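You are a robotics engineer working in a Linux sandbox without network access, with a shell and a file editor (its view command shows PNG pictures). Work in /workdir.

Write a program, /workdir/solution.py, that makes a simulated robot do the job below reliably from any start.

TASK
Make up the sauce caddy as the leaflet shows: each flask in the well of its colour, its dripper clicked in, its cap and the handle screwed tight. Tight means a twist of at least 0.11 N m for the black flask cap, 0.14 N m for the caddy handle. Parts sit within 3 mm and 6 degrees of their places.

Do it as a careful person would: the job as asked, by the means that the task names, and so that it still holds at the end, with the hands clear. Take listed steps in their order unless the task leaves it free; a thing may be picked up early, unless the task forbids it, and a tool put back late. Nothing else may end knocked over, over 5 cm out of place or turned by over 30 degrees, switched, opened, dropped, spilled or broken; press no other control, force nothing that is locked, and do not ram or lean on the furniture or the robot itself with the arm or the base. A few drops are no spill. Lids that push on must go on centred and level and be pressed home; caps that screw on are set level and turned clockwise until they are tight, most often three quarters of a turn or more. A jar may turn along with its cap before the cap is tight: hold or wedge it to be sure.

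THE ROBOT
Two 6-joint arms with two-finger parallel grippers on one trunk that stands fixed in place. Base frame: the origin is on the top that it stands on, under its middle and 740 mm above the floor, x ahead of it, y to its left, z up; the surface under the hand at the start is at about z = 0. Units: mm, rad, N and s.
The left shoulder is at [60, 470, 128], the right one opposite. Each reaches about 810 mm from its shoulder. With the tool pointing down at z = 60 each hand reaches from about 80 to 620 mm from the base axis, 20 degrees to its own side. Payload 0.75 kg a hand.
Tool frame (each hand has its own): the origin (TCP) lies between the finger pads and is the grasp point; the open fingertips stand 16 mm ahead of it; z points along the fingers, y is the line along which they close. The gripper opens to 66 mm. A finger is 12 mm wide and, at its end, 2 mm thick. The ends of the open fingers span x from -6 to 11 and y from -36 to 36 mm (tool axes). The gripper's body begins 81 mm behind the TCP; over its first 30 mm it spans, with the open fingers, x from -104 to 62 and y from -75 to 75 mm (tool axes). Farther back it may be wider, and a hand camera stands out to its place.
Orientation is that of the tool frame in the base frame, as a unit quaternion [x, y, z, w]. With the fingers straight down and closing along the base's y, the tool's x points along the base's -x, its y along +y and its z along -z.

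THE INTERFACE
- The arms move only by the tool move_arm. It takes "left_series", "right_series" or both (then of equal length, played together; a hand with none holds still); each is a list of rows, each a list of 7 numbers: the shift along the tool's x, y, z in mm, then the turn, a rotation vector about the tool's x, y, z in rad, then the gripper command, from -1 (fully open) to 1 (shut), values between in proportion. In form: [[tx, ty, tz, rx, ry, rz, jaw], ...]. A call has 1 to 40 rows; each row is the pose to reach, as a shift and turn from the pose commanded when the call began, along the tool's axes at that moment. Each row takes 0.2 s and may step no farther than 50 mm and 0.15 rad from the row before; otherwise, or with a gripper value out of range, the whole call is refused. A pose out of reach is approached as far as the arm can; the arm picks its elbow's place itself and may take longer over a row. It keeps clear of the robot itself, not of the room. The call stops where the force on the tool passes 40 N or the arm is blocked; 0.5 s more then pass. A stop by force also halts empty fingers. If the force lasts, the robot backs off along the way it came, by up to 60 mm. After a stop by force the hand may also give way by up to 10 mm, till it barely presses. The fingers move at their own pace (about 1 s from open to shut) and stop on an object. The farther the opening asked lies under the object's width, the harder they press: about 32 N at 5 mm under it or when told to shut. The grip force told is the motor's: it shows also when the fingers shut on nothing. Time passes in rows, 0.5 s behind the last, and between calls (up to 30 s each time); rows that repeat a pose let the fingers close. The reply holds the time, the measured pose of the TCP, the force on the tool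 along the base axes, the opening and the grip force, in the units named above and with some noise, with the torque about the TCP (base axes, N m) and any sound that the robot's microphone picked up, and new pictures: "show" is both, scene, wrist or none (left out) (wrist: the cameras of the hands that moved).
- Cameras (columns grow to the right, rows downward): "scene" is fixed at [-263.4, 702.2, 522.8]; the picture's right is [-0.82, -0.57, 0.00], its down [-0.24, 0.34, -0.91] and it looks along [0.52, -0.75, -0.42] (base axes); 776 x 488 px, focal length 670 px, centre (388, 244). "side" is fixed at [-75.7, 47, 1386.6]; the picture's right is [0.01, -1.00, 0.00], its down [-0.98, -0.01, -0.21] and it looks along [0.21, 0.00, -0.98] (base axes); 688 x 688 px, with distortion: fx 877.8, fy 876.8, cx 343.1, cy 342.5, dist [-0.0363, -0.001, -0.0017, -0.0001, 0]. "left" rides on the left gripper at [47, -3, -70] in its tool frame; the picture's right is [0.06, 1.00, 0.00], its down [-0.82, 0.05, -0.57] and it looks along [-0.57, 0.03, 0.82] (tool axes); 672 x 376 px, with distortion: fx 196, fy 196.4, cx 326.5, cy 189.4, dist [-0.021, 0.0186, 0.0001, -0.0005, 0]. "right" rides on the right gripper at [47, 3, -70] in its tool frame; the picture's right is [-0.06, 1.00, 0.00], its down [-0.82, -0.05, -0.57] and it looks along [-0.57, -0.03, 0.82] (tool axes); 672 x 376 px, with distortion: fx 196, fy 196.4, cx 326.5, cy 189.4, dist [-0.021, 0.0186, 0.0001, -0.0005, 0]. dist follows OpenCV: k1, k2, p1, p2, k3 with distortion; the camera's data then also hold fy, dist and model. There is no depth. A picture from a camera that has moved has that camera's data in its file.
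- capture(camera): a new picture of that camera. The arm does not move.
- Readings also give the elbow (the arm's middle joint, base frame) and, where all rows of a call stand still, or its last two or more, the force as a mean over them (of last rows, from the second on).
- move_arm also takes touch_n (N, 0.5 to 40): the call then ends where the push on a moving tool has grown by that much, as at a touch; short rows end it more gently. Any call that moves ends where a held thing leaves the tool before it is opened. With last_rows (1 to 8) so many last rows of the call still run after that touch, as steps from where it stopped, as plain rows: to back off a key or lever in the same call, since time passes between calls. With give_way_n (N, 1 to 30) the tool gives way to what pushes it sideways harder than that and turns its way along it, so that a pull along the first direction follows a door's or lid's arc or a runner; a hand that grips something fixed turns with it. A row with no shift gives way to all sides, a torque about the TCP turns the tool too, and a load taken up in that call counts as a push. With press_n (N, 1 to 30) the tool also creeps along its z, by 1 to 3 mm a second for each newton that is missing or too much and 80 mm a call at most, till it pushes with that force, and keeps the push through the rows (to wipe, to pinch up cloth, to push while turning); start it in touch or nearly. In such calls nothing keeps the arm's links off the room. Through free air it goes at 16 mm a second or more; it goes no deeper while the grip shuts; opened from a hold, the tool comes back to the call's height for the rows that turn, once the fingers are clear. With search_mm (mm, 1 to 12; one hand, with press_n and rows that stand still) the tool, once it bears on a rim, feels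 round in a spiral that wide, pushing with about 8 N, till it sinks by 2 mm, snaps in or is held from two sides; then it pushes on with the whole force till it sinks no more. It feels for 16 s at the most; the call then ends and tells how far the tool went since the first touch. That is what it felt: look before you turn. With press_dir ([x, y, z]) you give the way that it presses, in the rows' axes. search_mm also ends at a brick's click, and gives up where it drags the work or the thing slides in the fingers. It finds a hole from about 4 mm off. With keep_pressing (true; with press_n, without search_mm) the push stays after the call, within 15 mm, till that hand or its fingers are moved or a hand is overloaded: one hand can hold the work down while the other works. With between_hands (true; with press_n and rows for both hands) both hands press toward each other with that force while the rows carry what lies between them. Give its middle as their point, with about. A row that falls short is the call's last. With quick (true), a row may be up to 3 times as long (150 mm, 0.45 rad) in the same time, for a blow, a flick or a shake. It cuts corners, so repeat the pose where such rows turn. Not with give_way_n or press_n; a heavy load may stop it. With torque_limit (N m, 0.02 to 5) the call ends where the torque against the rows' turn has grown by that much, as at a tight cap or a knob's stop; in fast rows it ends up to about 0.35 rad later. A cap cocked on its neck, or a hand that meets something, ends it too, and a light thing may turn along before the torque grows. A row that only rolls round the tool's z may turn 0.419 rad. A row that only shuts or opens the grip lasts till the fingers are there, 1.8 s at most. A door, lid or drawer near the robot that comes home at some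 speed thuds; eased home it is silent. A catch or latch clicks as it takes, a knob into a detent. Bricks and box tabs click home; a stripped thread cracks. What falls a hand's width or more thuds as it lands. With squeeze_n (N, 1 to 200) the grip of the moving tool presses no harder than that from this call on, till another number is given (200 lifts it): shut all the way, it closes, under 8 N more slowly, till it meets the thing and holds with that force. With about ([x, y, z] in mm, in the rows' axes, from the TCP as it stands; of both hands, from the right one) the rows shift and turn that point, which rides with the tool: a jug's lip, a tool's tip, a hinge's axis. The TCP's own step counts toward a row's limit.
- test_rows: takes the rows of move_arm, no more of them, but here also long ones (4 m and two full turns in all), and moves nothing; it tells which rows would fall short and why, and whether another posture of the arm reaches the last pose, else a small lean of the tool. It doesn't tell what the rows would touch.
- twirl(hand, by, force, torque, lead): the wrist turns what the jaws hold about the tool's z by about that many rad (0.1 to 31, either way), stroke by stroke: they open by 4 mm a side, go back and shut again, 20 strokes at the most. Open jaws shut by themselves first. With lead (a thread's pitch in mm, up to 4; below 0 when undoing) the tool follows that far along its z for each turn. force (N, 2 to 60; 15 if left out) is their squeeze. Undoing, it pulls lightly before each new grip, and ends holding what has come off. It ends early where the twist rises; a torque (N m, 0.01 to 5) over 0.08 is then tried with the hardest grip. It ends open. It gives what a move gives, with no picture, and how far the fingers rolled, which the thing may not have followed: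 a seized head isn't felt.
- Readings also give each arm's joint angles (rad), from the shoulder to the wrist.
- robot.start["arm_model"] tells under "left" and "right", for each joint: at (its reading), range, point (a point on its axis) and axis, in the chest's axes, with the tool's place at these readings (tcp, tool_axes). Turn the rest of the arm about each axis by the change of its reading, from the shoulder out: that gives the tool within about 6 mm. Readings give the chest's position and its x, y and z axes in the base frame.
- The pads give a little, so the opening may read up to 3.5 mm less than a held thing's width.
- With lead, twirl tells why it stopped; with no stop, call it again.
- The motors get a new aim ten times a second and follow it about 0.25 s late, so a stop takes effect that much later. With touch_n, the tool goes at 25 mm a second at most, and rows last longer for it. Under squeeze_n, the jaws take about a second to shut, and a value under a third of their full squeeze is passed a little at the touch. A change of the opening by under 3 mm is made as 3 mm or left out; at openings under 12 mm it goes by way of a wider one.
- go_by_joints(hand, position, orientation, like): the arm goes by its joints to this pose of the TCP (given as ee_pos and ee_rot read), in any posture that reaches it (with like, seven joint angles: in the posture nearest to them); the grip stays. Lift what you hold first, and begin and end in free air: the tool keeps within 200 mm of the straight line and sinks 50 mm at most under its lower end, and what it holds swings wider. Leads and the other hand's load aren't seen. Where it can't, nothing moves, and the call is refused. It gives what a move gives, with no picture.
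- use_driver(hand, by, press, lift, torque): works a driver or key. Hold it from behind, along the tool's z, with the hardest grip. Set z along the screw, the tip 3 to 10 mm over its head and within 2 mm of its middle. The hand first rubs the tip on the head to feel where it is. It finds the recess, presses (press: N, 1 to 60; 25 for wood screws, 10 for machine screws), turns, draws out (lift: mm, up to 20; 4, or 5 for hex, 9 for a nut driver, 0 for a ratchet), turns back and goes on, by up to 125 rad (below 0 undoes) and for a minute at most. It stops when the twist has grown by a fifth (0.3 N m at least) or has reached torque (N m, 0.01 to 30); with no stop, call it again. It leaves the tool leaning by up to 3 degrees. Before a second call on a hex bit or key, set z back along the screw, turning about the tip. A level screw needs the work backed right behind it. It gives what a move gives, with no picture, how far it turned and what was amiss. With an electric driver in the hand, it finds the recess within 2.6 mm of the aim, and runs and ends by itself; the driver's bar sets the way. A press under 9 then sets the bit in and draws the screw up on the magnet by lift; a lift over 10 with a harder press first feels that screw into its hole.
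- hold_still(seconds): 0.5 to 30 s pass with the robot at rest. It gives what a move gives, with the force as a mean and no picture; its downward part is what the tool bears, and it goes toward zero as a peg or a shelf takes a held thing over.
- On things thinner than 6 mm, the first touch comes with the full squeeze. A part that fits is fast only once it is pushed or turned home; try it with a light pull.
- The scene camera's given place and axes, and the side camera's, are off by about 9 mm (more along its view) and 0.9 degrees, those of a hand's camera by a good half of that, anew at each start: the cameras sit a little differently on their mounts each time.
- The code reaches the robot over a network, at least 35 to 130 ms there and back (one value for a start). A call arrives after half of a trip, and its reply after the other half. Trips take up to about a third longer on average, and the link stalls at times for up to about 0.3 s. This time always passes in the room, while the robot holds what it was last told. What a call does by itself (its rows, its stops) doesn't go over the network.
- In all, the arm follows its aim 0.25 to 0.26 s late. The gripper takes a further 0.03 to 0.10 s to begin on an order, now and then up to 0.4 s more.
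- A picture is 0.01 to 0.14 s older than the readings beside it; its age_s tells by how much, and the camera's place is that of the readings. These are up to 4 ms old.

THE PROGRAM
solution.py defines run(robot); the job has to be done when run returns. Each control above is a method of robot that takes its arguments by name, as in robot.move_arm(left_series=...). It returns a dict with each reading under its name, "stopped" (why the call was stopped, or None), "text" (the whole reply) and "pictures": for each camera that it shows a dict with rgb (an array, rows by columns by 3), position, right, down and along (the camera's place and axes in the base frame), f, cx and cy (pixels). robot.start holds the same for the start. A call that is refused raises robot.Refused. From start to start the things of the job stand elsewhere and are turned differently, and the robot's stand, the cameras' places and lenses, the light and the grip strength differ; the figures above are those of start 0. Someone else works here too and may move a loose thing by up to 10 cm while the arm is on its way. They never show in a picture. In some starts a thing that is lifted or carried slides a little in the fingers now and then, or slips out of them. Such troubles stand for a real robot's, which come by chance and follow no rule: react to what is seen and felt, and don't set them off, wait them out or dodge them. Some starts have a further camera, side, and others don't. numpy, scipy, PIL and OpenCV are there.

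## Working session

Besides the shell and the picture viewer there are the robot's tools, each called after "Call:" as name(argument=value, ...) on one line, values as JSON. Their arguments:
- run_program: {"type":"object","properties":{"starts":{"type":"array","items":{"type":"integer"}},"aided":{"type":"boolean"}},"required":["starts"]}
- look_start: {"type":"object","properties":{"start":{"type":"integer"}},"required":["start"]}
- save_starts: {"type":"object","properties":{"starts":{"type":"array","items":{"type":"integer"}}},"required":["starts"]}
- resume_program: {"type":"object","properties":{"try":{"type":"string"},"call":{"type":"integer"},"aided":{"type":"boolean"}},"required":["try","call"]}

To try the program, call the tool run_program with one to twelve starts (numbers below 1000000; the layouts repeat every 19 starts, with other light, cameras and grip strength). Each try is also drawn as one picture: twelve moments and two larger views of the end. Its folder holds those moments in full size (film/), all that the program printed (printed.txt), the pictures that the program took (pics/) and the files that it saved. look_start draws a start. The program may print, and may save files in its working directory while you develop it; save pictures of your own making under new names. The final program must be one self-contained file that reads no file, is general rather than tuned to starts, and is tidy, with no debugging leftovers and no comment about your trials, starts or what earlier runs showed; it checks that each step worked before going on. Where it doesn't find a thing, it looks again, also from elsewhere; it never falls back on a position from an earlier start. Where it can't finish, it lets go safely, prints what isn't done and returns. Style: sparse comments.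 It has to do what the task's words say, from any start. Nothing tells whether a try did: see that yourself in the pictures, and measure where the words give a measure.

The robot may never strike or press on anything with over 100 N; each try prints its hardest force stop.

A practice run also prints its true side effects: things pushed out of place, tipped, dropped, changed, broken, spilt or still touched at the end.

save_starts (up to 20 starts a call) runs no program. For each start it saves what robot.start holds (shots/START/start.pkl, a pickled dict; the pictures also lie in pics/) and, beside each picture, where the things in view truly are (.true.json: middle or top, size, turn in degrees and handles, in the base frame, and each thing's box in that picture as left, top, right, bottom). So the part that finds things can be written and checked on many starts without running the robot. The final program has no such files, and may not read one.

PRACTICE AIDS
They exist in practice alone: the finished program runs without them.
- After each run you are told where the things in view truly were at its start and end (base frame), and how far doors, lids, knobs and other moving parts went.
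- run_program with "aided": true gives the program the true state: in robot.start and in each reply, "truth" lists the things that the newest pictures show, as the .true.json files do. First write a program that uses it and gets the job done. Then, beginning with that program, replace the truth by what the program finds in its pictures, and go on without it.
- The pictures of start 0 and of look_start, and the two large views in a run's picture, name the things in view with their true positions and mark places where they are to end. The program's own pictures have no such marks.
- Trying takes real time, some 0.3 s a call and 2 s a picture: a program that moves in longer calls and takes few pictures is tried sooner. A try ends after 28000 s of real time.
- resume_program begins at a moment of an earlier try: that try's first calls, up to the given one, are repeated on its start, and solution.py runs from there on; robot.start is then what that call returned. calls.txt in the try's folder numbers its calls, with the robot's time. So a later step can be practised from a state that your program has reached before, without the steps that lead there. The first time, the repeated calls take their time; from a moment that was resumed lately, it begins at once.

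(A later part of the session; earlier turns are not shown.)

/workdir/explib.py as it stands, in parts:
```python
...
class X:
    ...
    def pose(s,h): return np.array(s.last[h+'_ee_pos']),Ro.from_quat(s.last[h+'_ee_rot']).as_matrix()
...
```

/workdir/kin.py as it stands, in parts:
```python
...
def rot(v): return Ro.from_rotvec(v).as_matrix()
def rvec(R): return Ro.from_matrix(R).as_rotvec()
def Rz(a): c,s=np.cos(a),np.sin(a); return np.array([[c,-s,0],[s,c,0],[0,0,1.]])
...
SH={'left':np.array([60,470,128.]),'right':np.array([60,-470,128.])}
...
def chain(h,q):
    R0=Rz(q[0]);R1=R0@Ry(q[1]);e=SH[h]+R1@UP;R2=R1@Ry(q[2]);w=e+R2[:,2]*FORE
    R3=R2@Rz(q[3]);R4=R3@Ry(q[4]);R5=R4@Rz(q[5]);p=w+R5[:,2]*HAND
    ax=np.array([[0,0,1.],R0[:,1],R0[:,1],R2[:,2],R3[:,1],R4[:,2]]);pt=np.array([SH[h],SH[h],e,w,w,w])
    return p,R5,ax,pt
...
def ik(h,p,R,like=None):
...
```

View /workdir/v/a.png

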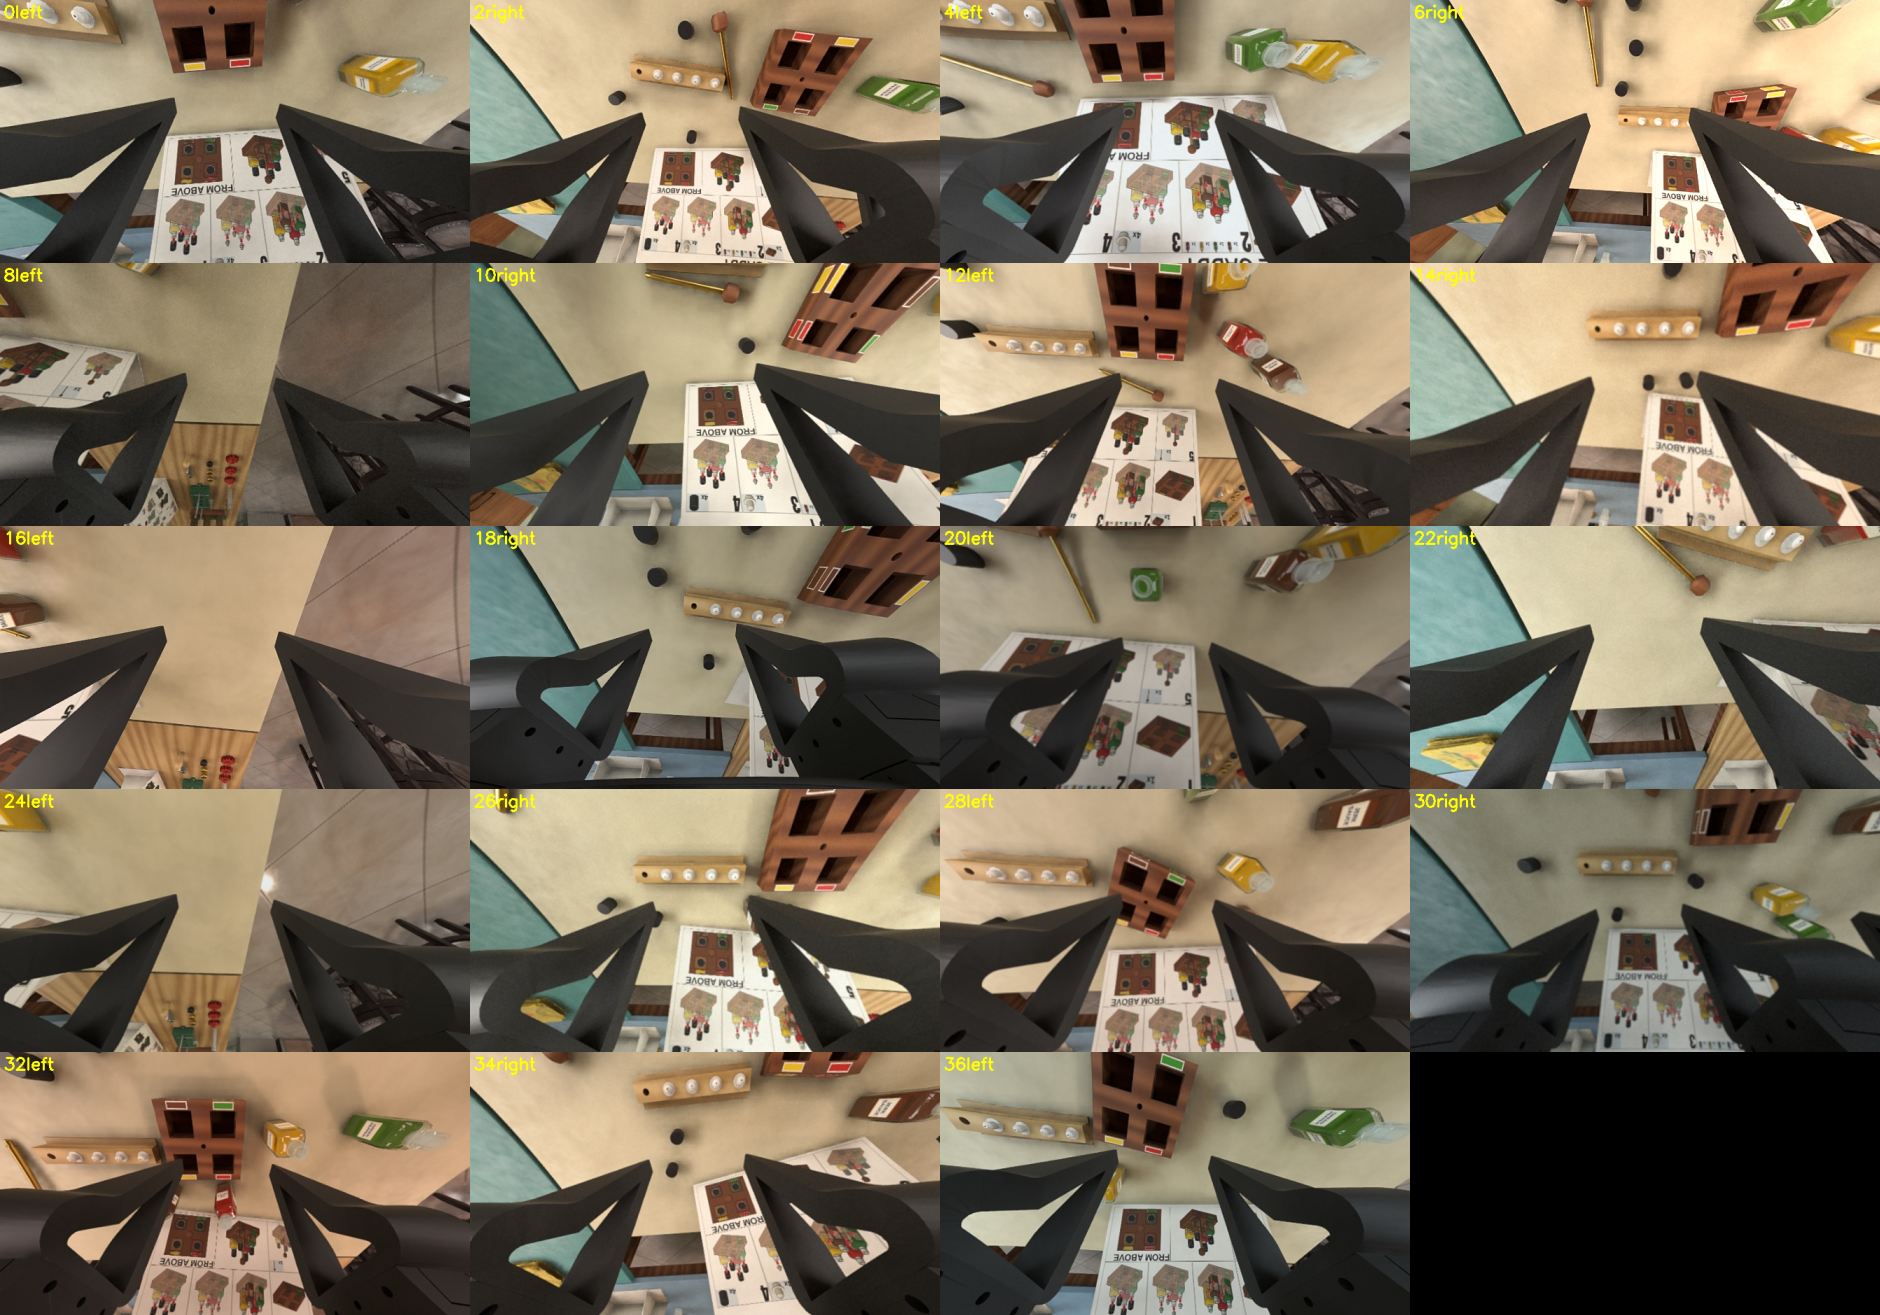

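```bash
cd /workdir; cat > vis0.py <<'E'
import numpy as np, cv2
from kin import *
class Shot:
    def __init__(s,pic):
        s.rgb=pic['rgb'];s.f=np.array([pic['f'],pic.get('fy',pic['f'])]);s.c=np.array([pic['cx'],pic['cy']]);s.k=np.array(pic.get('dist',np.zeros(5)),float)
        s.R=np.array([pic['right'],pic['down'],pic['along']],float).T;U,_,V=np.linalg.svd(s.R);s.R=U@V;s.t=np.array(pic['position'],float)
        s.img=s.rgb.astype(np.float32);s.H,s.W=s.rgb.shape[:2];s.mask=np.zeros((s.H,s.W),np.uint8)
    def pix(s,C):
        z=np.maximum(C[...,2],1e-3);x=np.clip(C[...,0]/z,-4,4);y=np.clip(C[...,1]/z,-4,4);r=x*x+y*y;k=s.k
        g=1+r*(k[0]+r*(k[1]+r*k[4]))
        return np.stack([x*g+2*k[2]*x*y+k[3]*(r+2*x*x),y*g+k[2]*(r+2*y*y)+2*k[3]*x*y],-1)*s.f+s.c
    def proj(s,P): return s.pix((P-s.t)@s.R)
    def inside(s,u,m=3):
        ok=(u[...,0]>m)&(u[...,0]<s.W-1-m)&(u[...,1]>m)&(u[...,1]<s.H-1-m)
        i=np.clip(np.round(u),0,[s.W-1,s.H-1]).astype(int)
        return ok&(s.mask[i[...,1],i[...,0]]==0)
def samp(img,u):
    sh=u.shape[:-1];u=u.reshape(-1,2).astype(np.float32);n=len(u);w=1024
    u=np.concatenate([u,np.zeros((-n%w,2),np.float32)]).reshape(-1,w,2)
    o=cv2.remap(img,u,None,cv2.INTER_LINEAR,borderMode=cv2.BORDER_REPLICATE)
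    return o.reshape(-1,*img.shape[2:])[:n].reshape(sh+img.shape[2:])
def seg(a,b,step,trim=2.):
    a,b=np.array(a,float),np.array(b,float);L=np.linalg.norm(b-a);t=(b-a)/L;n=max(1,int(round((L-2*trim)/step)))
    s=trim+(np.arange(n)+.5)*(L-2*trim)/n
    return a+s[:,None]*t,np.tile(t,(n,1))
def rect(cx,cy,hx,hy,z):
    c=[(cx-hx,cy-hy,z),(cx+hx,cy-hy,z),(cx+hx,cy+hy,z),(cx-hx,cy+hy,z)]
    return [(c[i],c[(i+1)%4]) for i in range(4)]
def caddy_model(eye):
    E=[]
    for sx in(-1,1):
        for sy in(-1,1):
            for a,b in rect(37*sx,37*sy,21.8,21.8,40): E.append((*seg(a,b,4),0))
            for a,b in rect(37*sx,66.9*sy,16.25,4.9,40.2): E.append((*seg(a,b,4,2.5),1))
    for a,b in rect(0,0,74,74,40):
        P,T=seg(a,b,4);out=np.array([T[0,1],-T[0,0],0])
        if (eye-P[0])@out>0: P[:,2]=0
        if abs(out[1])>.5 and P[0,2]>1: k=np.abs(np.abs(P[:,0])-37)>20;P,T=P[k],T[k]
        E.append((P,T,2))
    return np.vstack([e[0] for e in E]),np.vstack([e[1] for e in E]),np.concatenate([[e[2]]*len(e[0]) for e in E])
def normals(sh,P,T):
    u=sh.proj(P);t=sh.proj(P+T*.5)-u;t/=np.linalg.norm(t,axis=1,keepdims=True)+1e-9
    return u,t,np.stack([-t[:,1],t[:,0]],1)
def response(sh,u,t,n,kind,L):
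    s=np.arange(-L-3,L+3.01,.5)
    pr=sum(samp(sh.img,u[:,None]+n[:,None]*s[:,None]+t[:,None]*a) for a in(-1,0,1))/3
    lum=pr.mean(2);red=pr[...,0]-pr[...,1]*1.12
    d=lambda f:(f[:,8:-4]+f[:,7:-5]-f[:,5:-7]-f[:,4:-8])/2
    r=np.where(kind[:,None]==0,d(pr[...,0]),np.where(kind[:,None]==1,pr[...,2][:,6:-6]-(pr[...,2][:,2:-10]+pr[...,2][:,10:-2])/2,d(pr[...,1])))
    return s[6:-6],r/sh.level
def track(sh,pose,coarse=True):
    Ro_=Rz(pose[2]);o=np.array([pose[0],pose[1],0]);sh.level=np.percentile(sh.img[...,1],75)
    for it,L in enumerate([36,10,6,4,3,2,2,2]):
        P,T,K=caddy_model(Ro_.T@(sh.t-o));P=P@Ro_.T+o;T=T@Ro_.T
        u,t,n=normals(sh,P,T);ok=sh.inside(u)&((P-sh.t)@sh.R[:,2]>10)
        P,T,K,u,t,n=[a[ok] for a in(P,T,K,u,t,n)]
        if len(P)<60: return None
        s,r=response(sh,u,t,n,K,L*1.5 if it==0 else L)
        if it==0:
            r=cv2.GaussianBlur(cv2.dilate(np.clip(r,0,.15).astype(np.float32),np.ones((1,9))),(9,1),2)
            g=np.mgrid[-L:L+1:1.5,-L:L+1:1.5].reshape(2,-1).T
            idx=np.clip(np.round((g@n.T-s[0])*2).astype(int),0,len(s)-1)
            sc=r[np.arange(len(P)),idx].sum(1);e=n@g[sc.argmax()];w=np.ones(len(P))
        else:
            i=np.clip((r*np.exp(-.5*(s/L)**2)).argmax(1),1,len(s)-2);a=np.arange(len(P));y0,y1,y2=r[a,i-1],r[a,i],r[a,i+1]
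            e=s[i]+.25*(y0-y2)/np.minimum(y0-2*y1+y2,-1e-6);w=((y1>=y0)&(y1>=y2)&(y1>.04))*1.
        C=(P-sh.t)@sh.R;J=[]
        for k in range(6):
            d=np.eye(3)[k%3]
            J.append(((sh.pix(C-d*.01 if k<3 else C-np.cross(d,C)*1e-5)-u)*n).sum(1)/(.01 if k<3 else 1e-5))
        J=np.array(J+[(K==0)*1.,(K==2)*1.]).T
        x=np.zeros(8);pr=np.diag(1/np.array([5,5,5,.05,.05,.05,.3,.3])**2)*(1 if it>3 else 30)
        for j in range(6):
            c=max(L*.8/(1+j*.5),.7);ww=w*np.clip(1-((e-J@x)/c)**2,0,1)**2 if j else w
            H=J.T@(J*ww[:,None])/.3**2+pr;x=np.linalg.solve(H,J.T@(ww*e)/.3**2)
        sh.t=sh.t+sh.R@x[:3];sh.R=sh.R@rot(x[3:6])
    res=e-J@x
    return dict(n=len(P),inl=(ww>.3).sum(),rms=np.sqrt((ww*res**2).sum()/ww.sum()),cov=np.linalg.inv(H)[:6,:6],u=u,nn=n,e=e,ww=ww,bias=x[6:],P=(P-o)@Ro_,K=K,res=res,J=J)
E
cat > t_track.py <<'E'
import pickle,sys
from vis0 import *
np.set_printoptions(precision=2,suppress=True,linewidth=200)
D={}
for run in ['005_start14','005_start11','005_start33']:
    log=pickle.load(open(f'runs/{run}/log.pkl','rb'))
    c=[t for t in log[0][2]['truth'] if t['name']=='sauce caddy'][0];pose=[*c['centre'][:2],np.radians(c['yaw'])]
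    for h in['left','right']:
        L=[(i,l) for i,l in enumerate(log) if i and h in l[2].get('pictures',{})]
        mx=np.percentile([l[2]['pictures'][h]['rgb'].mean(2) for i,l in L],80,axis=0)
        mask=cv2.dilate((mx<np.percentile(mx,80)*.55).astype(np.uint8),np.ones((9,9)))
        out=[];ims=[]
        for i,l in L:
            sh=Shot(l[2]['pictures'][h]);sh.mask=mask;R0,t0=sh.R.copy(),sh.t.copy()
            r=track(sh,pose)
            if r is None: continue
            o=l[2];p=np.array(o[h+'_ee_pos']);R=Ro.from_quat(o[h+'_ee_rot']).as_matrix()
            good=r['inl']>.6*r['n'] and r['inl']>120
            if run=='005_start14' and h=='left':
                print(i,r['n'],r['inl'],'%.2f'%r['rms'],r['bias'],sh.t-t0,np.degrees(rvec(sh.R@R0.T)),np.sqrt(np.diag(r['cov']))*[1,1,1,57,57,57])
                im=cv2.resize(sh.rgb[:,:,::-1],None,fx=1,fy=1).copy()
                for u,w in zip(r['u'],r['ww']): im[int(round(u[1])),int(round(u[0]))]=(0,255,0) if w>.3 else (255,0,255)
                ims.append(im)
            if good: out.append(dict(q=ik(h,p,R),qc=ik(h,*l[3][h]),R=sh.R,t=sh.t,cov=r['cov'],R0=R0,t0=t0,p=p,Rt=R,i=i,r=r,qprev=ik(h,*log[i-1][3][h])))
        print(run,h,len(out),len(L));D[run,h]=out
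        if ims: cv2.imwrite('v/a.png',np.vstack([np.hstack(ims[i:i+3]) for i in(0,3,6)]))
pickle.dump(D,open('cal.pkl','wb'))
E
python t_track.py
```

```text
127 237 167 0.15 [-0.14 -0.14] [11.35  2.54  6.33] [-1.37  1.06 -1.14] [0.75 0.7  0.67 0.12 0.12 0.08]
128 282 202 0.18 [-0.09 -0.02] [6.24 7.09 9.72] [-0.39  1.16 -1.1 ] [0.58 0.55 0.43 0.1  0.11 0.06]
129 211 157 0.13 [-0.14 -0.15] [8.78 3.02 8.27] [-0.75  1.08 -1.14] [0.93 0.73 0.77 0.14 0.16 0.08]
130 348 266 0.18 [-0.15 -0.06] [ 7.07  6.77 10.06] [-0.83  1.13 -1.29] [0.79 0.66 0.6  0.09 0.11 0.06]
131 324 234 0.18 [-0.18 -0.01] [ 2.57  8.44 10.71] [-0.01  1.   -1.22] [0.88 0.81 0.37 0.13 0.14 0.07]
132 281 206 0.15 [-0.2   0.01] [12.09  1.39  5.32] [-1.24  1.71 -1.48] [0.96 0.96 0.53 0.14 0.14 0.08]
133 337 208 0.16 [-0.2  -0.18] [10.41  4.02  8.73] [-0.39  0.99 -1.4 ] [0.57 0.58 0.22 0.11 0.1  0.07]
134 314 236 0.19 [-0.2  -0.32] [-5.87  4.5   8.25] [ 0.65  0.88 -1.22] [0.63 0.48 0.27 0.09 0.13 0.06]
136 264 174 0.17 [-0.4  -0.14] [12.83  1.97  6.96] [-0.97  2.05 -1.56] [0.97 0.93 0.55 0.21 0.16 0.11]
137 230 174 0.15 [-0.2  -0.09] [6.01 8.63 7.98] [-0.63  0.95 -1.31] [1.34 1.03 0.56 0.15 0.21 0.11]
138 327 215 0.16 [-0.24 -0.03] [-6.19  6.08  9.63] [ 0.59  0.42 -1.15] [0.75 0.62 0.23 0.11 0.13 0.07]
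139 265 187 0.15 [-0.17 -0.16] [0.24 7.97 8.75] [-0.2   1.   -1.06] [0.9  0.69 0.63 0.11 0.13 0.07]
140 348 240 0.17 [-0.14  0.05] [-2.1   6.94 10.94] [ 0.17  0.73 -0.97] [0.67 0.61 0.34 0.11 0.12 0.05]
141 343 237 0.15 [-0.21  0.03] [-3.66  7.09 10.57] [ 0.46  0.57 -0.98] [0.64 0.62 0.31 0.11 0.11 0.05]
142 334 219 0.17 [-0.22  0.08] [-2.91  7.54 10.4 ] [ 0.37  0.53 -1.07] [0.73 0.71 0.29 0.12 0.13 0.06]
143 339 256 0.17 [-0.12 -0.02] [7.5  7.67 8.36] [-1.17  1.1  -1.29] [0.67 0.68 0.55 0.1  0.11 0.06]
144 348 243 0.17 [-0.12  0.  ] [-1.36  8.52 10.78] [ 0.17  0.79 -1.05] [0.65 0.61 0.32 0.11 0.11 0.05]
145 240 154 0.16 [-0.15  0.03] [ 2.09  8.6  10.9 ] [-0.24  0.92 -1.14] [1.06 0.91 0.67 0.16 0.18 0.07]
146 341 229 0.17 [-0.16 -0.04] [7.91 3.77 8.07] [-0.33  1.38 -1.04] [0.62 0.56 0.41 0.1  0.11 0.06]
147 337 222 0.16 [-0.23 -0.03] [12.83  1.88  7.14] [-0.63  1.78 -1.49] [0.85 0.79 0.24 0.14 0.14 0.08]
148 307 219 0.17 [-0.25  0.03] [7.91 6.82 9.9 ] [-0.16  1.31 -1.59] [1.39 0.84 0.34 0.14 0.21 0.11]
149 339 229 0.18 [-0.24 -0.06] [-7.96  6.05  8.37] [ 0.7   0.54 -1.31] [1.16 0.89 0.31 0.14 0.18 0.09]
150 326 222 0.16 [-0.15 -0.08] [8.77 6.54 8.44] [-0.52  1.28 -1.23] [0.71 0.65 0.34 0.11 0.13 0.07]
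151 295 211 0.17 [-0.27 -0.03] [3.24 8.07 9.96] [ 0.02  0.93 -1.21] [0.9  0.68 0.32 0.12 0.16 0.07]
152 328 269 0.18 [-0.17 -0.04] [ 4.68  5.26 10.56] [-0.27  1.41 -1.2 ] [0.92 0.67 0.53 0.1  0.14 0.06]
153 334 228 0.16 [-0.18 -0.04] [-3.89  6.95  9.79] [ 0.54  0.61 -0.84] [0.52 0.49 0.29 0.09 0.1  0.05]
154 286 217 0.17 [-0.12 -0.13] [5.64 8.17 7.44] [-0.9   0.91 -1.23] [0.69 0.73 0.48 0.13 0.12 0.07]
155 328 242 0.18 [-0.13  0.04] [ 5.97  7.76 10.91] [-0.89  1.3  -1.11] [0.67 0.54 0.5  0.09 0.1  0.06]
156 278 207 0.13 [-0.14 -0.09] [7.68 5.09 7.42] [-1.01  1.01 -1.04] [0.84 0.59 0.61 0.1  0.12 0.07]
157 328 253 0.17 [-0.13  0.02] [3.18 9.29 8.93] [-0.64  1.01 -1.2 ] [0.86 0.67 0.54 0.09 0.12 0.06]
158 333 253 0.16 [-0.14 -0.1 ] [9.72 5.2  7.38] [-0.95  1.27 -1.45] [1.03 0.82 0.55 0.12 0.14 0.07]
159 258 184 0.14 [-0.19 -0.09] [10.7   3.12  7.33] [-1.27  1.17 -1.4 ] [1.37 1.08 1.13 0.15 0.17 0.1 ]
160 250 180 0.15 [-0.18 -0.09] [10.07 -0.3   6.47] [-0.91  1.53 -1.19] [0.74 0.71 0.51 0.13 0.13 0.07]
161 314 236 0.17 [-0.13  0.  ] [-0.8  10.08  9.92] [-0.01  0.8  -1.29] [0.9  0.95 0.41 0.14 0.13 0.08]
162 211 159 0.16 [-0.18 -0.2 ] [8.98 2.83 7.37] [-1.06  1.08 -1.21] [1.09 0.88 0.79 0.15 0.17 0.08]
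163 328 216 0.16 [-0.2   0.03] [-1.84  8.22 10.67] [ 0.22  0.57 -1.36] [0.89 0.88 0.28 0.15 0.15 0.07]
005_start14 left 36 36
005_start14 right 35 36
005_start11 left 36 36
005_start11 right 36 36
005_start33 left 36 36
005_start33 right 36 36
```

View /workdir/v/a.png

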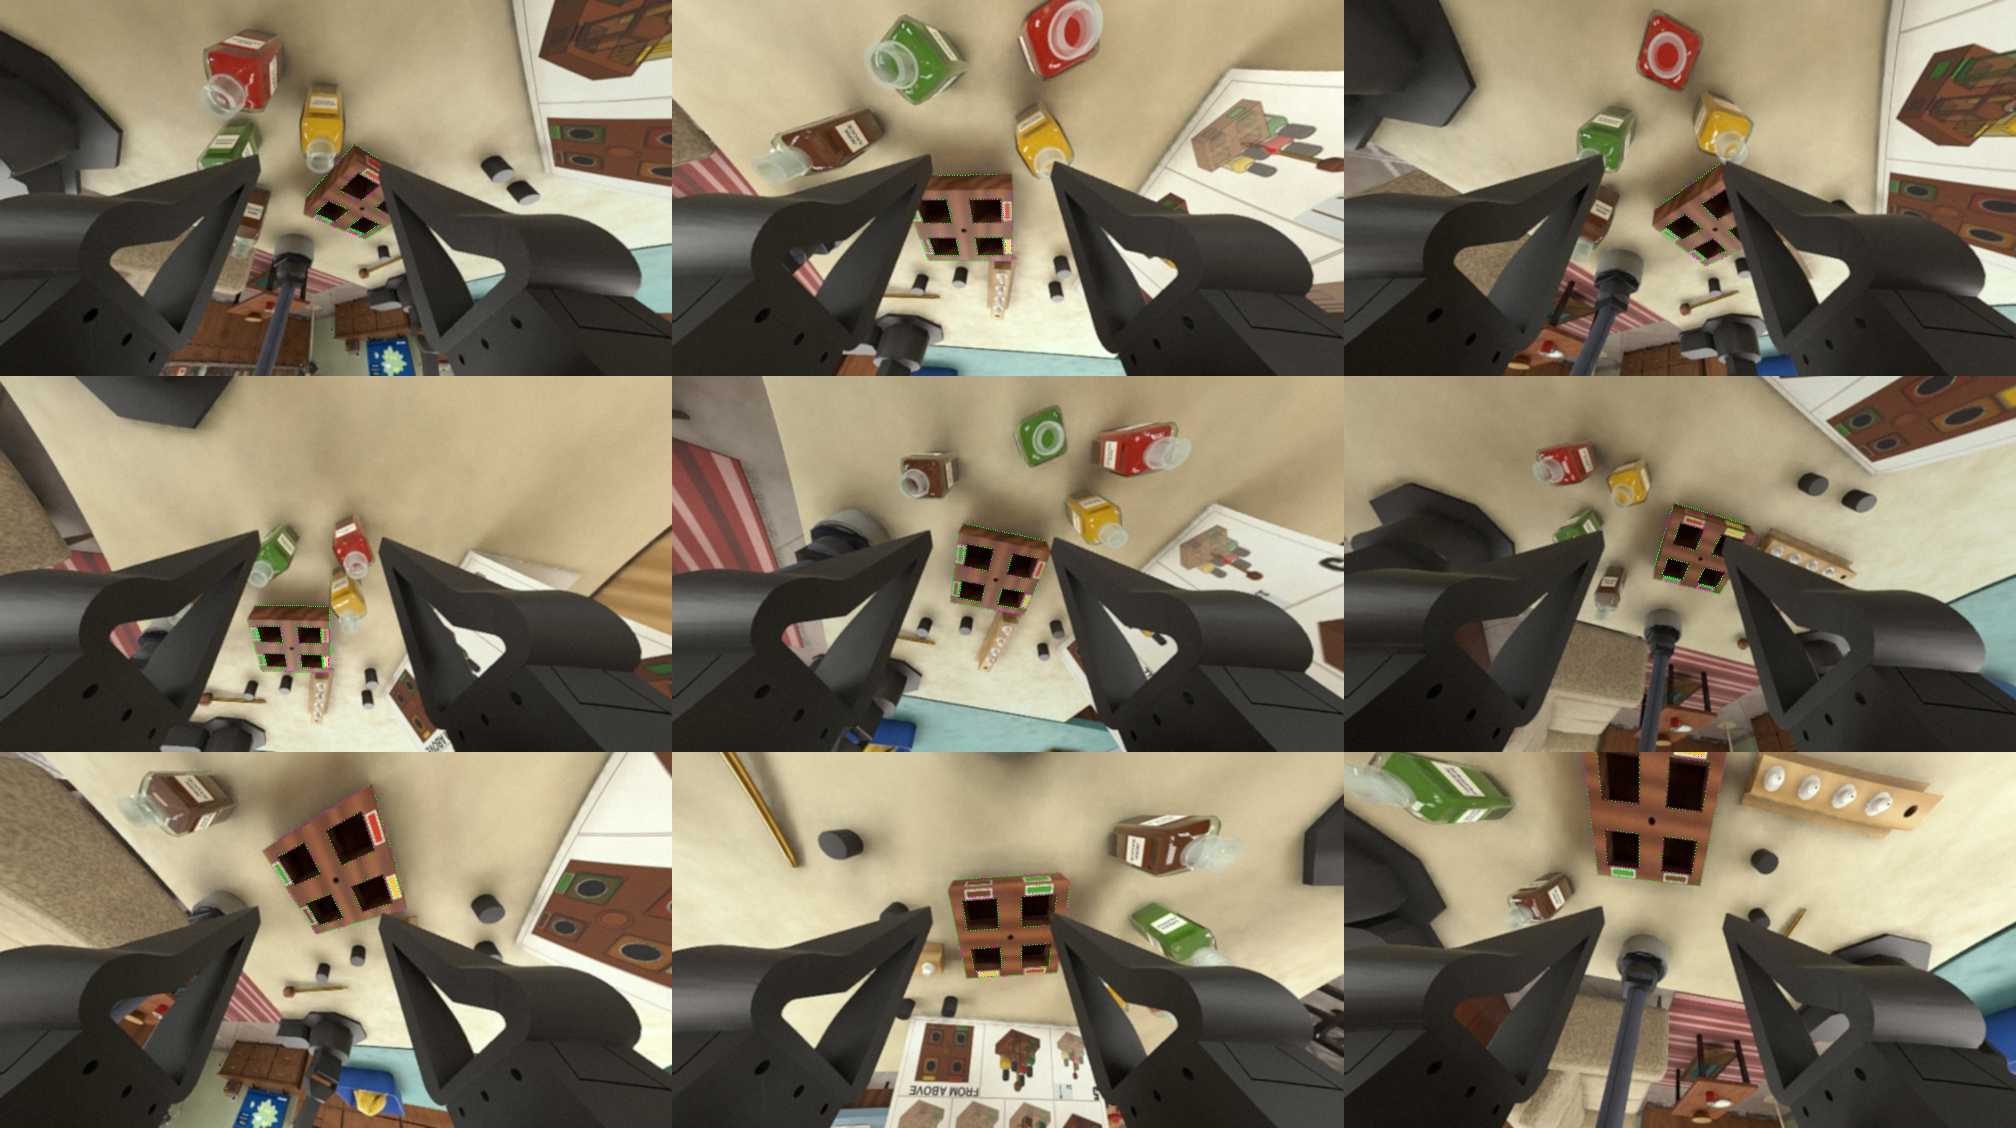

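```bash
cd /workdir; cat > t_fit.py <<'E'
import pickle,sys
from vis0 import *
from scipy.optimize import least_squares
np.set_printoptions(precision=2,suppress=True,linewidth=220)
D=pickle.load(open('cal.pkl','rb'))
def grav(h,q):
    p,R,ax,pt=chain(h,q)
    M=[(0.79,pt[1]+(pt[2]-pt[1])*.7,1),(0.32,pt[2]+(pt[3]-pt[2])*.35,2),(0.41,pt[2]+(pt[3]-pt[2])*.85,3),(0.8,pt[3]+R[:,2]*105-R[:,0]*8,5)]
    return np.array([sum(m*9.81e-3*np.cross(c-pt[j],[0,0,-1])@ax[j] for m,c,k in M if k>=j) for j in range(6)])
G={'off':(6,.03),'mount':(6,np.array([6,6,6,.012,.012,.012])),'cad':(3,np.array([.4,.4,.005])),'sag':(6,.01),'dir':(6,.01),'tq':(6,.01),'base':(6,np.array([3,3,3,.01,.01,.01])),'len':(3,3.),'gs':(6,.01),'sin':(12,.01)}
def fit(key,use,verbose=True,sub=None):
    run,h=key;L=D[key]
    Rm=Ro.from_matrix([d['Rt'].T@d['R0'] for d in L]).mean().as_matrix();tm=np.mean([d['Rt'].T@(d['t0']-d['p']) for d in L],0)
    for d in L:
        d['g']=grav(h,d['q']);C=d['cov']+np.diag([.1,.1,.1,.0005,.0005,.0005])**2;d['W']=np.linalg.inv(np.linalg.cholesky(C))
    sig=np.concatenate([np.ones(G[k][0])*G[k][1] for k in use])
    def unpack(x):
        o={k:np.zeros(G[k][0]) for k in G};i=0
        for k in use: o[k]=x[i:i+G[k][0]];i+=G[k][0]
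        return o
    def err(o,d):
        q=d['q']+o['off']+o['sag']*d['g']+o['dir']*np.sign(d['qc']-d['qprev'])+o['tq']*np.tanh((d['qc']-d['q'])/.004)+o['gs']*np.tanh(d['g']/.05)+o['sin'][:6]*np.sin(d['q'])+o['sin'][6:]*np.cos(d['q'])
        p,R,ax,pt=chain(h,q)
        p=p+o['len'][0]*(pt[2]-pt[1])/306+o['len'][1]*(pt[3]-pt[2])/300
        B=rot(o['base'][3:]);p=SH[h]+o['base'][:3]+B@(p-SH[h]);R=B@R
        t=p+R@(tm+o['mount'][:3]);Rc=R@rot(o['mount'][3:])@Rm
        Q=Rz(o['cad'][2]);c=np.array([230,20,0]);t=c+Q@(t-c)+[*o['cad'][:2],0];Rc=Q@Rc
        return np.r_[d['R'].T@(t-d['t']),rvec(d['R'].T@Rc)]
    f=lambda x:np.r_[np.concatenate([d['W']@err(unpack(x*sig),d) for d in L]),x]
    r=least_squares(f,np.zeros(len(sig)),method='lm');o=unpack(r.x*sig)
    E=np.array([err(o,d) for d in L])
    print(run[4:],h,'chi %.2f'%np.sqrt(np.mean(r.fun[:len(L)*6]**2)),'rms',np.sqrt((E**2).mean(0))*[1,1,1,57,57,57])
    if verbose:
        for k in use: print('    ',k,o[k]*np.where(np.ones(G[k][0])*G[k][1]<.1,1e3,1))
    return o,E,tm,Rm
if __name__=='__main__':
  for use in [['off','mount','cad'],['off','mount','cad','sag'],['off','mount','cad','sag','dir'],['off','mount','cad','sag','gs'],['off','mount','cad','sag','base','len'],['off','mount','cad','sag','sin']]:
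    print(use)
    for k in D: fit(k,use,False)
  for k in D: fit(k,['off','mount','cad','sag','dir'])
E
python t_fit.py
```

```text
['off', 'mount', 'cad']
start14 left chi 1.66 rms [1.5  1.23 0.72 0.23 0.25 0.11]
start14 right chi 2.01 rms [1.81 1.17 0.84 0.23 0.27 0.12]
start11 left chi 1.54 rms [0.97 0.97 0.68 0.18 0.18 0.08]
start11 right chi 1.42 rms [1.13 1.1  0.66 0.2  0.2  0.09]
start33 left chi 1.47 rms [1.46 0.85 0.71 0.15 0.25 0.1 ]
start33 right chi 2.12 rms [1.89 1.48 0.95 0.26 0.28 0.11]
['off', 'mount', 'cad', 'sag']
start14 left chi 1.60 rms [1.36 1.2  0.76 0.22 0.23 0.11]
start14 right chi 1.94 rms [1.72 1.18 0.85 0.21 0.26 0.12]
start11 left chi 1.40 rms [1.03 0.89 0.61 0.17 0.18 0.08]
start11 right chi 1.32 rms [1.07 1.01 0.66 0.18 0.19 0.09]
start33 left chi 1.42 rms [1.36 0.84 0.71 0.14 0.24 0.09]
start33 right chi 2.02 rms [1.82 1.51 0.94 0.25 0.28 0.11]
['off', 'mount', 'cad', 'sag', 'dir']
start14 left chi 1.57 rms [1.33 1.19 0.76 0.22 0.23 0.11]
start14 right chi 1.91 rms [1.67 1.17 0.84 0.22 0.26 0.12]
start11 left chi 1.39 rms [1.02 0.88 0.58 0.17 0.18 0.08]
start11 right chi 1.28 rms [1.05 0.99 0.66 0.18 0.19 0.09]
start33 left chi 1.42 rms [1.37 0.84 0.71 0.14 0.24 0.09]
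start33 right chi 1.94 rms [1.75 1.47 0.92 0.24 0.27 0.11]
['off', 'mount', 'cad', 'sag', 'gs']
start14 left chi 1.59 rms [1.36 1.2  0.77 0.22 0.23 0.11]
start14 right chi 1.93 rms [1.72 1.18 0.85 0.21 0.27 0.12]
start11 left chi 1.40 rms [1.04 0.89 0.6  0.17 0.18 0.08]
start11 right chi 1.31 rms [1.07 1.01 0.66 0.18 0.19 0.08]
start33 left chi 1.42 rms [1.37 0.84 0.71 0.14 0.24 0.09]
start33 right chi 1.99 rms [1.82 1.5  0.94 0.25 0.28 0.11]
['off', 'mount', 'cad', 'sag', 'base', 'len']
start14 left chi 1.54 rms [1.35 1.3  0.84 0.24 0.23 0.12]
start14 right chi 1.50 rms [1.41 1.07 0.86 0.19 0.23 0.09]
start11 left chi 1.18 rms [0.89 0.78 0.38 0.14 0.15 0.07]
start11 right chi 1.29 rms [1.06 0.95 0.64 0.18 0.19 0.09]
start33 left chi 1.34 rms [1.35 0.87 0.82 0.15 0.24 0.09]
start33 right chi 1.29 rms [1.38 0.94 0.72 0.15 0.22 0.08]
['off', 'mount', 'cad', 'sag', 'sin']
start14 left chi 1.53 rms [1.3  1.18 0.79 0.22 0.22 0.11]
start14 right chi 1.81 rms [1.69 1.21 0.89 0.22 0.27 0.11]
start11 left chi 1.28 rms [1.03 0.81 0.54 0.15 0.17 0.09]
start11 right chi 1.22 rms [1.06 0.92 0.6  0.17 0.18 0.09]
start33 left chi 1.39 rms [1.35 0.85 0.72 0.15 0.24 0.09]
start33 right chi 1.85 rms [1.84 1.42 0.98 0.25 0.29 0.1 ]
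start14 left chi 1.57 rms [1.33 1.19 0.76 0.22 0.23 0.11]
     off [  8.94   8.72   5.39 -21.08   8.16  21.31]
     mount [  8.1    2.36 -10.14  -7.1   -5.36   2.87]
     cad [-0.    0.22 -5.56]
     sag [ 0.   -0.64 -2.24 -5.35 -0.79 -2.65]
     dir [-0.25 -0.06 -0.22  0.01  0.01  0.22]
start14 right chi 1.91 rms [1.67 1.17 0.84 0.22 0.26 0.12]
     off [ 10.49  16.57 -12.64 -50.54  16.54 -42.65]
     mount [ 0.13 -1.65  6.81  9.49 -4.22 -6.51]
     cad [0.51 1.36 3.25]
     sag [  0.    -0.76   2.7  -13.11 -14.1   -4.05]
     dir [-0.17  0.52  0.62 -0.04  0.03  0.14]
start11 left chi 1.39 rms [1.02 0.88 0.58 0.17 0.18 0.08]
     off [ 16.2    0.24   9.   -30.37  13.66  13.88]
     mount [-5.9   3.93  3.76  0.33  3.23  1.52]
     cad [  0.     0.46 -11.39]
     sag [ 0.   -0.74 -2.72  0.2  -2.14  0.84]
     dir [ 0.14 -0.29 -0.25  0.09 -0.13 -0.09]
start11 right chi 1.28 rms [1.05 0.99 0.66 0.18 0.19 0.09]
     off [-12.02   0.18  -8.13  26.75  -4.07 -43.87]
     mount [  8.36   2.38 -11.21  -4.2    0.64  -7.4 ]
     cad [-0.58 -1.53 -3.52]
     sag [ 0.   -0.66  3.08 -3.   -6.47  5.87]
     dir [-0.15  0.09 -0.08 -0.19 -0.33 -0.35]
start33 left chi 1.42 rms [1.37 0.84 0.71 0.14 0.24 0.09]
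     off [  9.14   7.21  -8.18 -21.1    8.28  17.01]
     mount [11.04 -6.16 -5.59 -7.79  7.24  3.8 ]
     cad [-0.02  0.29 -5.86]
     sag [ 0.   -0.46  1.44 -1.13 -3.93  5.48]
     dir [-0.02 -0.05 -0.07  0.07  0.    0.03]
start33 right chi 1.94 rms [1.75 1.47 0.92 0.24 0.27 0.11]
     off [  9.97  14.32 -14.99 -50.44  16.16 -35.78]
     mount [  3.22   4.56  -0.24   0.68 -12.87  -6.56]
     cad [0.71 1.92 4.09]
     sag [  0.    -0.46   3.9  -15.18 -18.72  -4.49]
     dir [ 0.31  0.74  0.84 -0.31  0.17  0.62]
```

```bash
cd /workdir; cat > t_fit2.py <<'E'
from t_fit import *
for k in D: fit(k,['off','mount','cad','sag','base','len'])
for k in D:
    L=D[k];out=[]
    for nm,f in dict(well=lambda r:r['K']==0,lab_long=lambda r:(r['K']==1)&(np.abs(np.abs(r['P'][:,1])-66.9)>4.5),lab_short=lambda r:(r['K']==1)&(np.abs(np.abs(r['P'][:,1])-66.9)<4.5),top=lambda r:(r['K']==2)&(r['P'][:,2]>1),bot=lambda r:(r['K']==2)&(r['P'][:,2]<1)).items():
        e=np.concatenate([d['r']['e'][f(d['r'])] for d in L]);w=np.concatenate([d['r']['ww'][f(d['r'])] for d in L])
        e=e[abs(e)<1.5]
        out.append('%s %.2f+-%.2f (%.2f)'%(nm,np.median(e),1.48*np.median(abs(e-np.median(e))),(w>.3).mean()))
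    print(k,out)
E
python t_fit2.py
```

```text
start14 left chi 1.54 rms [1.35 1.3  0.84 0.24 0.23 0.12]
     off [  6.     9.4    5.95 -22.6    8.48  22.31]
     mount [ 7.49  2.64 -9.21 -5.97 -4.29  2.98]
     cad [ 0.02  0.03 -1.91]
     sag [ 0.   -0.29 -1.97 -1.85  0.05 -1.43]
     base [ 0.93  1.95 -0.19 -3.29 -5.36  0.67]
     len [0.75 1.35 0.  ]
start14 right chi 1.50 rms [1.41 1.07 0.86 0.19 0.23 0.09]
     off [  8.9    9.52   6.8  -47.19  16.84 -44.55]
     mount [-0.17 -2.28  9.47  5.81 -5.22 -6.7 ]
     cad [0.02 0.01 1.19]
     sag [ 0.   -0.22 -1.15 -4.94 -2.5  -1.37]
     base [ 0.86  0.47  0.17 -1.89 -9.41  0.99]
     len [1.62 1.69 0.  ]
start11 left chi 1.18 rms [0.89 0.78 0.38 0.14 0.15 0.07]
     off [  7.76  -9.02  15.56 -28.69  14.18  13.6 ]
     mount [-6.11  3.68  3.36 -1.01  4.48  1.52]
     cad [ 0.05  0.03 -4.21]
     sag [ 0.    0.18 -3.17 -3.24  1.48  0.27]
     base [ 2.89  1.71 -0.38 -2.74  3.22  0.86]
     len [-0.67  2.02  0.  ]
start11 right chi 1.29 rms [1.06 0.95 0.64 0.18 0.19 0.09]
     off [-12.65   4.39  -7.22  26.53  -6.39 -44.35]
     mount [  8.37   2.2  -11.43  -4.77   0.81  -7.45]
     cad [-0.03 -0.01 -1.97]
     sag [ 0.   -0.77  3.12 -2.02 -3.15  4.52]
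     base [-1.48 -0.84  1.02  2.63 -1.34 -1.41]
     len [-0.83 -0.35  0.  ]
start33 left chi 1.34 rms [1.35 0.87 0.82 0.15 0.24 0.09]
     off [  6.29   8.94  -0.75 -22.77   7.02  18.56]
     mount [10.8  -5.79 -4.8  -6.45  7.44  3.98]
     cad [ 0.02  0.03 -1.82]
     sag [ 0.   -0.39 -0.01  0.35 -0.87  4.82]
     base [ 0.94  1.73  0.96 -1.24 -5.05  0.7 ]
     len [0.   1.17 0.  ]
start33 right chi 1.29 rms [1.38 0.94 0.72 0.15 0.22 0.08]
     off [  8.34   8.48   3.45 -45.98  16.75 -38.51]
     mount [  2.96   3.61   4.26  -3.68 -14.67  -6.82]
     cad [0.02 0.01 1.09]
     sag [ 0.    0.01  0.11  1.95 -4.69 -3.12]
     base [  0.85   0.62   1.97  -2.9  -11.65   0.93]
     len [1.73 2.   0.  ]
('005_start14', 'left') ['well -0.20+-0.21 (0.68)', 'lab_long 0.08+-0.27 (0.81)', 'lab_short -0.31+-0.19 (0.70)', 'top -0.09+-0.17 (0.72)', 'bot -0.01+-0.27 (0.70)']
('005_start14', 'right') ['well -0.23+-0.28 (0.66)', 'lab_long 0.07+-0.20 (0.85)', 'lab_short -0.27+-0.22 (0.78)', 'top -0.08+-0.20 (0.80)', 'bot -0.05+-0.29 (0.65)']
('005_start11', 'left') ['well -0.10+-0.18 (0.78)', 'lab_long 0.07+-0.18 (0.86)', 'lab_short -0.35+-0.15 (0.73)', 'top -0.01+-0.16 (0.86)', 'bot -0.00+-0.19 (0.81)']
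('005_start11', 'right') ['well -0.01+-0.14 (0.85)', 'lab_long 0.03+-0.20 (0.85)', 'lab_short -0.34+-0.18 (0.66)', 'top -0.05+-0.11 (0.96)', 'bot -0.06+-0.13 (0.89)']
('005_start33', 'left') ['well 0.04+-0.14 (0.85)', 'lab_long 0.04+-0.24 (0.87)', 'lab_short -0.29+-0.20 (0.71)', 'top -0.02+-0.14 (0.76)', 'bot 0.02+-0.20 (0.79)']
('005_start33', 'right') ['well -0.08+-0.23 (0.73)', 'lab_long 0.01+-0.16 (0.92)', 'lab_short -0.30+-0.22 (0.73)', 'top 0.03+-0.14 (0.89)', 'bot -0.01+-0.19 (0.81)']
```

```bash
cd /workdir; python - <<'E'
import pickle,cv2,numpy as np
ims=[]
for run,h in [('005_start14','left'),('005_start11','left'),('005_start11','right')]:
    log=pickle.load(open(f'runs/{run}/log.pkl','rb'))
    A=np.mean([l[2]['pictures'][h]['rgb'] for l in log if h in l[2].get('pictures',{})],0)
    A=(np.clip(A/200,0,1)**.6*255).astype(np.uint8)[120:300,130:530,::-1]
    ims.append(cv2.resize(A,None,fx=3.5,fy=3.5,interpolation=cv2.INTER_CUBIC)[:520])
cv2.imwrite('v/a.png',np.vstack(ims))
E
```

```text
(no output)
```

View /workdir/v/a.png

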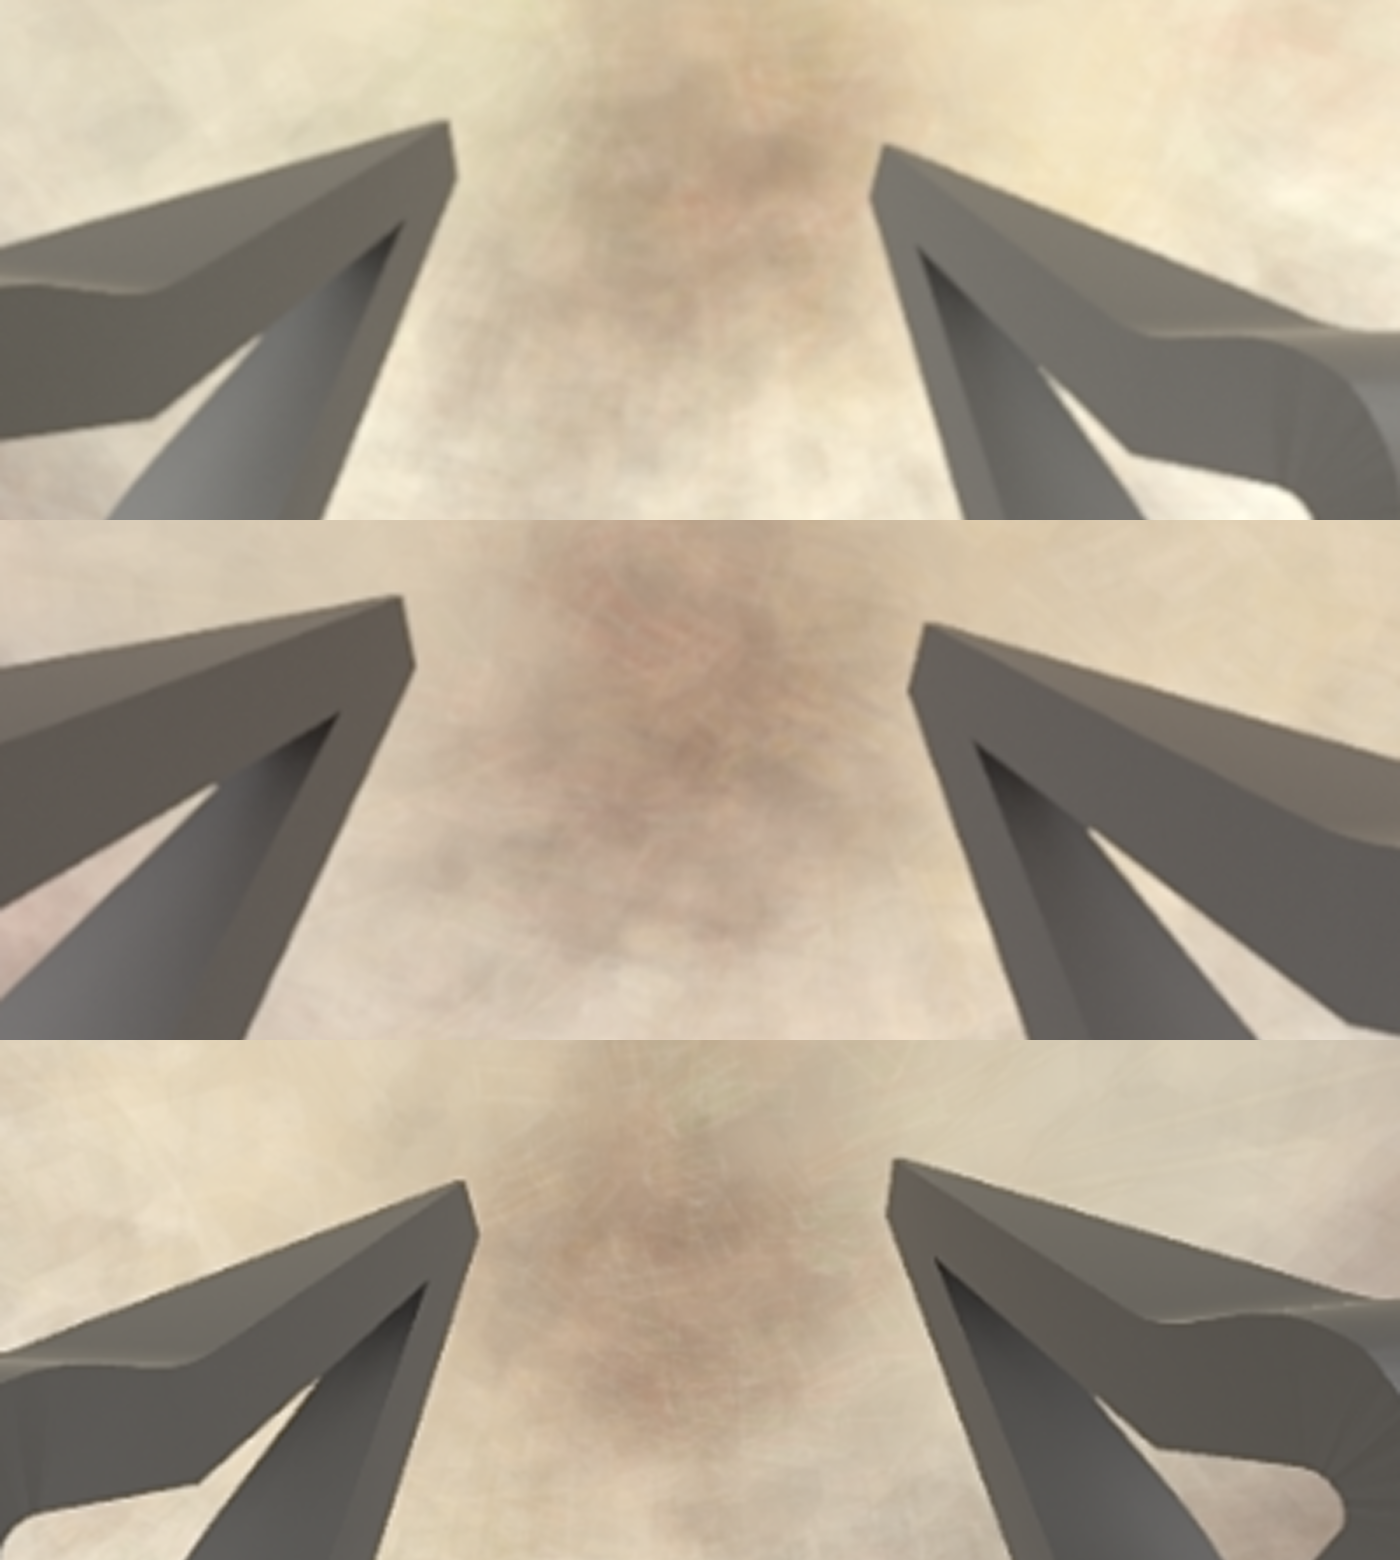

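```bash
cd /workdir; cat > t_geo.py <<'E'
from t_fit import *
import io,contextlib
shots=[]
for run in ['005_start14','005_start11','005_start33']:
    log=pickle.load(open(f'runs/{run}/log.pkl','rb'));T=log[0][2]['truth']
    for h in['left','right']:
        o,E,tm,Rm=fit((run,h),['off','mount','cad','sag','base','len'],False)
        for d,e in zip(D[run,h],E):
            sh=Shot(log[d['i']][2]['pictures'][h]);sh.t=d['t']+d['R']@e[:3];sh.R=d['R']@rot(e[3:]);sh.img=None
            shots.append((run,h,sh,T))
pickle.dump(shots,open('calshots.pkl','wb'))
E
python t_geo.py >/dev/null; cat > t_geo2.py <<'E'
import pickle
from vis0 import *
S=pickle.load(open('calshots.pkl','rb'))
def slice_(sh,o,ex,ey,xr,yr,k):
    X,Y=np.meshgrid(np.arange(xr[0],xr[1],1/k),np.arange(yr[1],yr[0],-1/k))
    u=sh.proj(o+X[...,None]*ex+Y[...,None]*ey)
    im=cv2.remap(sh.rgb,u.astype(np.float32),None,cv2.INTER_CUBIC)[:,:,::-1].copy()
    for x in range(int(np.ceil(xr[0]/10))*10,xr[1],10): im[:8,int((x-xr[0])*k)]=(255,0,0); im[-8:,int((x-xr[0])*k)]=(255,0,0)
    for y in range(int(np.ceil(yr[0]/10+.01))*10,yr[1],10):
        im[int((yr[1]-y)*k),:14]=(255,0,0);im[int((yr[1]-y)*k),-14:]=(255,0,0);cv2.putText(im,str(y),(14,int((yr[1]-y)*k)+4),0,.4,(255,0,0))
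    return im,u
if __name__=='__main__':
  C=[]
  for run,h,sh,T in S:
    for t in T:
        if 'sauce flask' in t['name']:
            for k in range(4):
                a=np.radians(t['yaw'])+k*np.pi/2;n=np.array([np.cos(a),np.sin(a),0]);ex=np.array([-n[1],n[0],0]);o=np.array([*t['centre'][:2],0])+21*n
                u=sh.proj(np.array([o+ex*x+[0,0,z] for x,z in[(-21,0),(21,0),(21,110),(-21,110)]]))
                if (sh.t-o)@n>30 and (u>2).all() and (u[:,0]<670).all() and (u[:,1]<190).all(): C.append((cv2.contourArea(u.astype(np.float32)),sh,o,ex))
  C.sort(key=lambda c:-c[0])
  cv2.imwrite('v/a.png',np.hstack([slice_(c[1],c[2],c[3],np.array([0,0,1.]),(-25,25),(-3,100),7)[0] for c in C[:5]]))
E
python t_geo2.py
```

```text
(no output)
```

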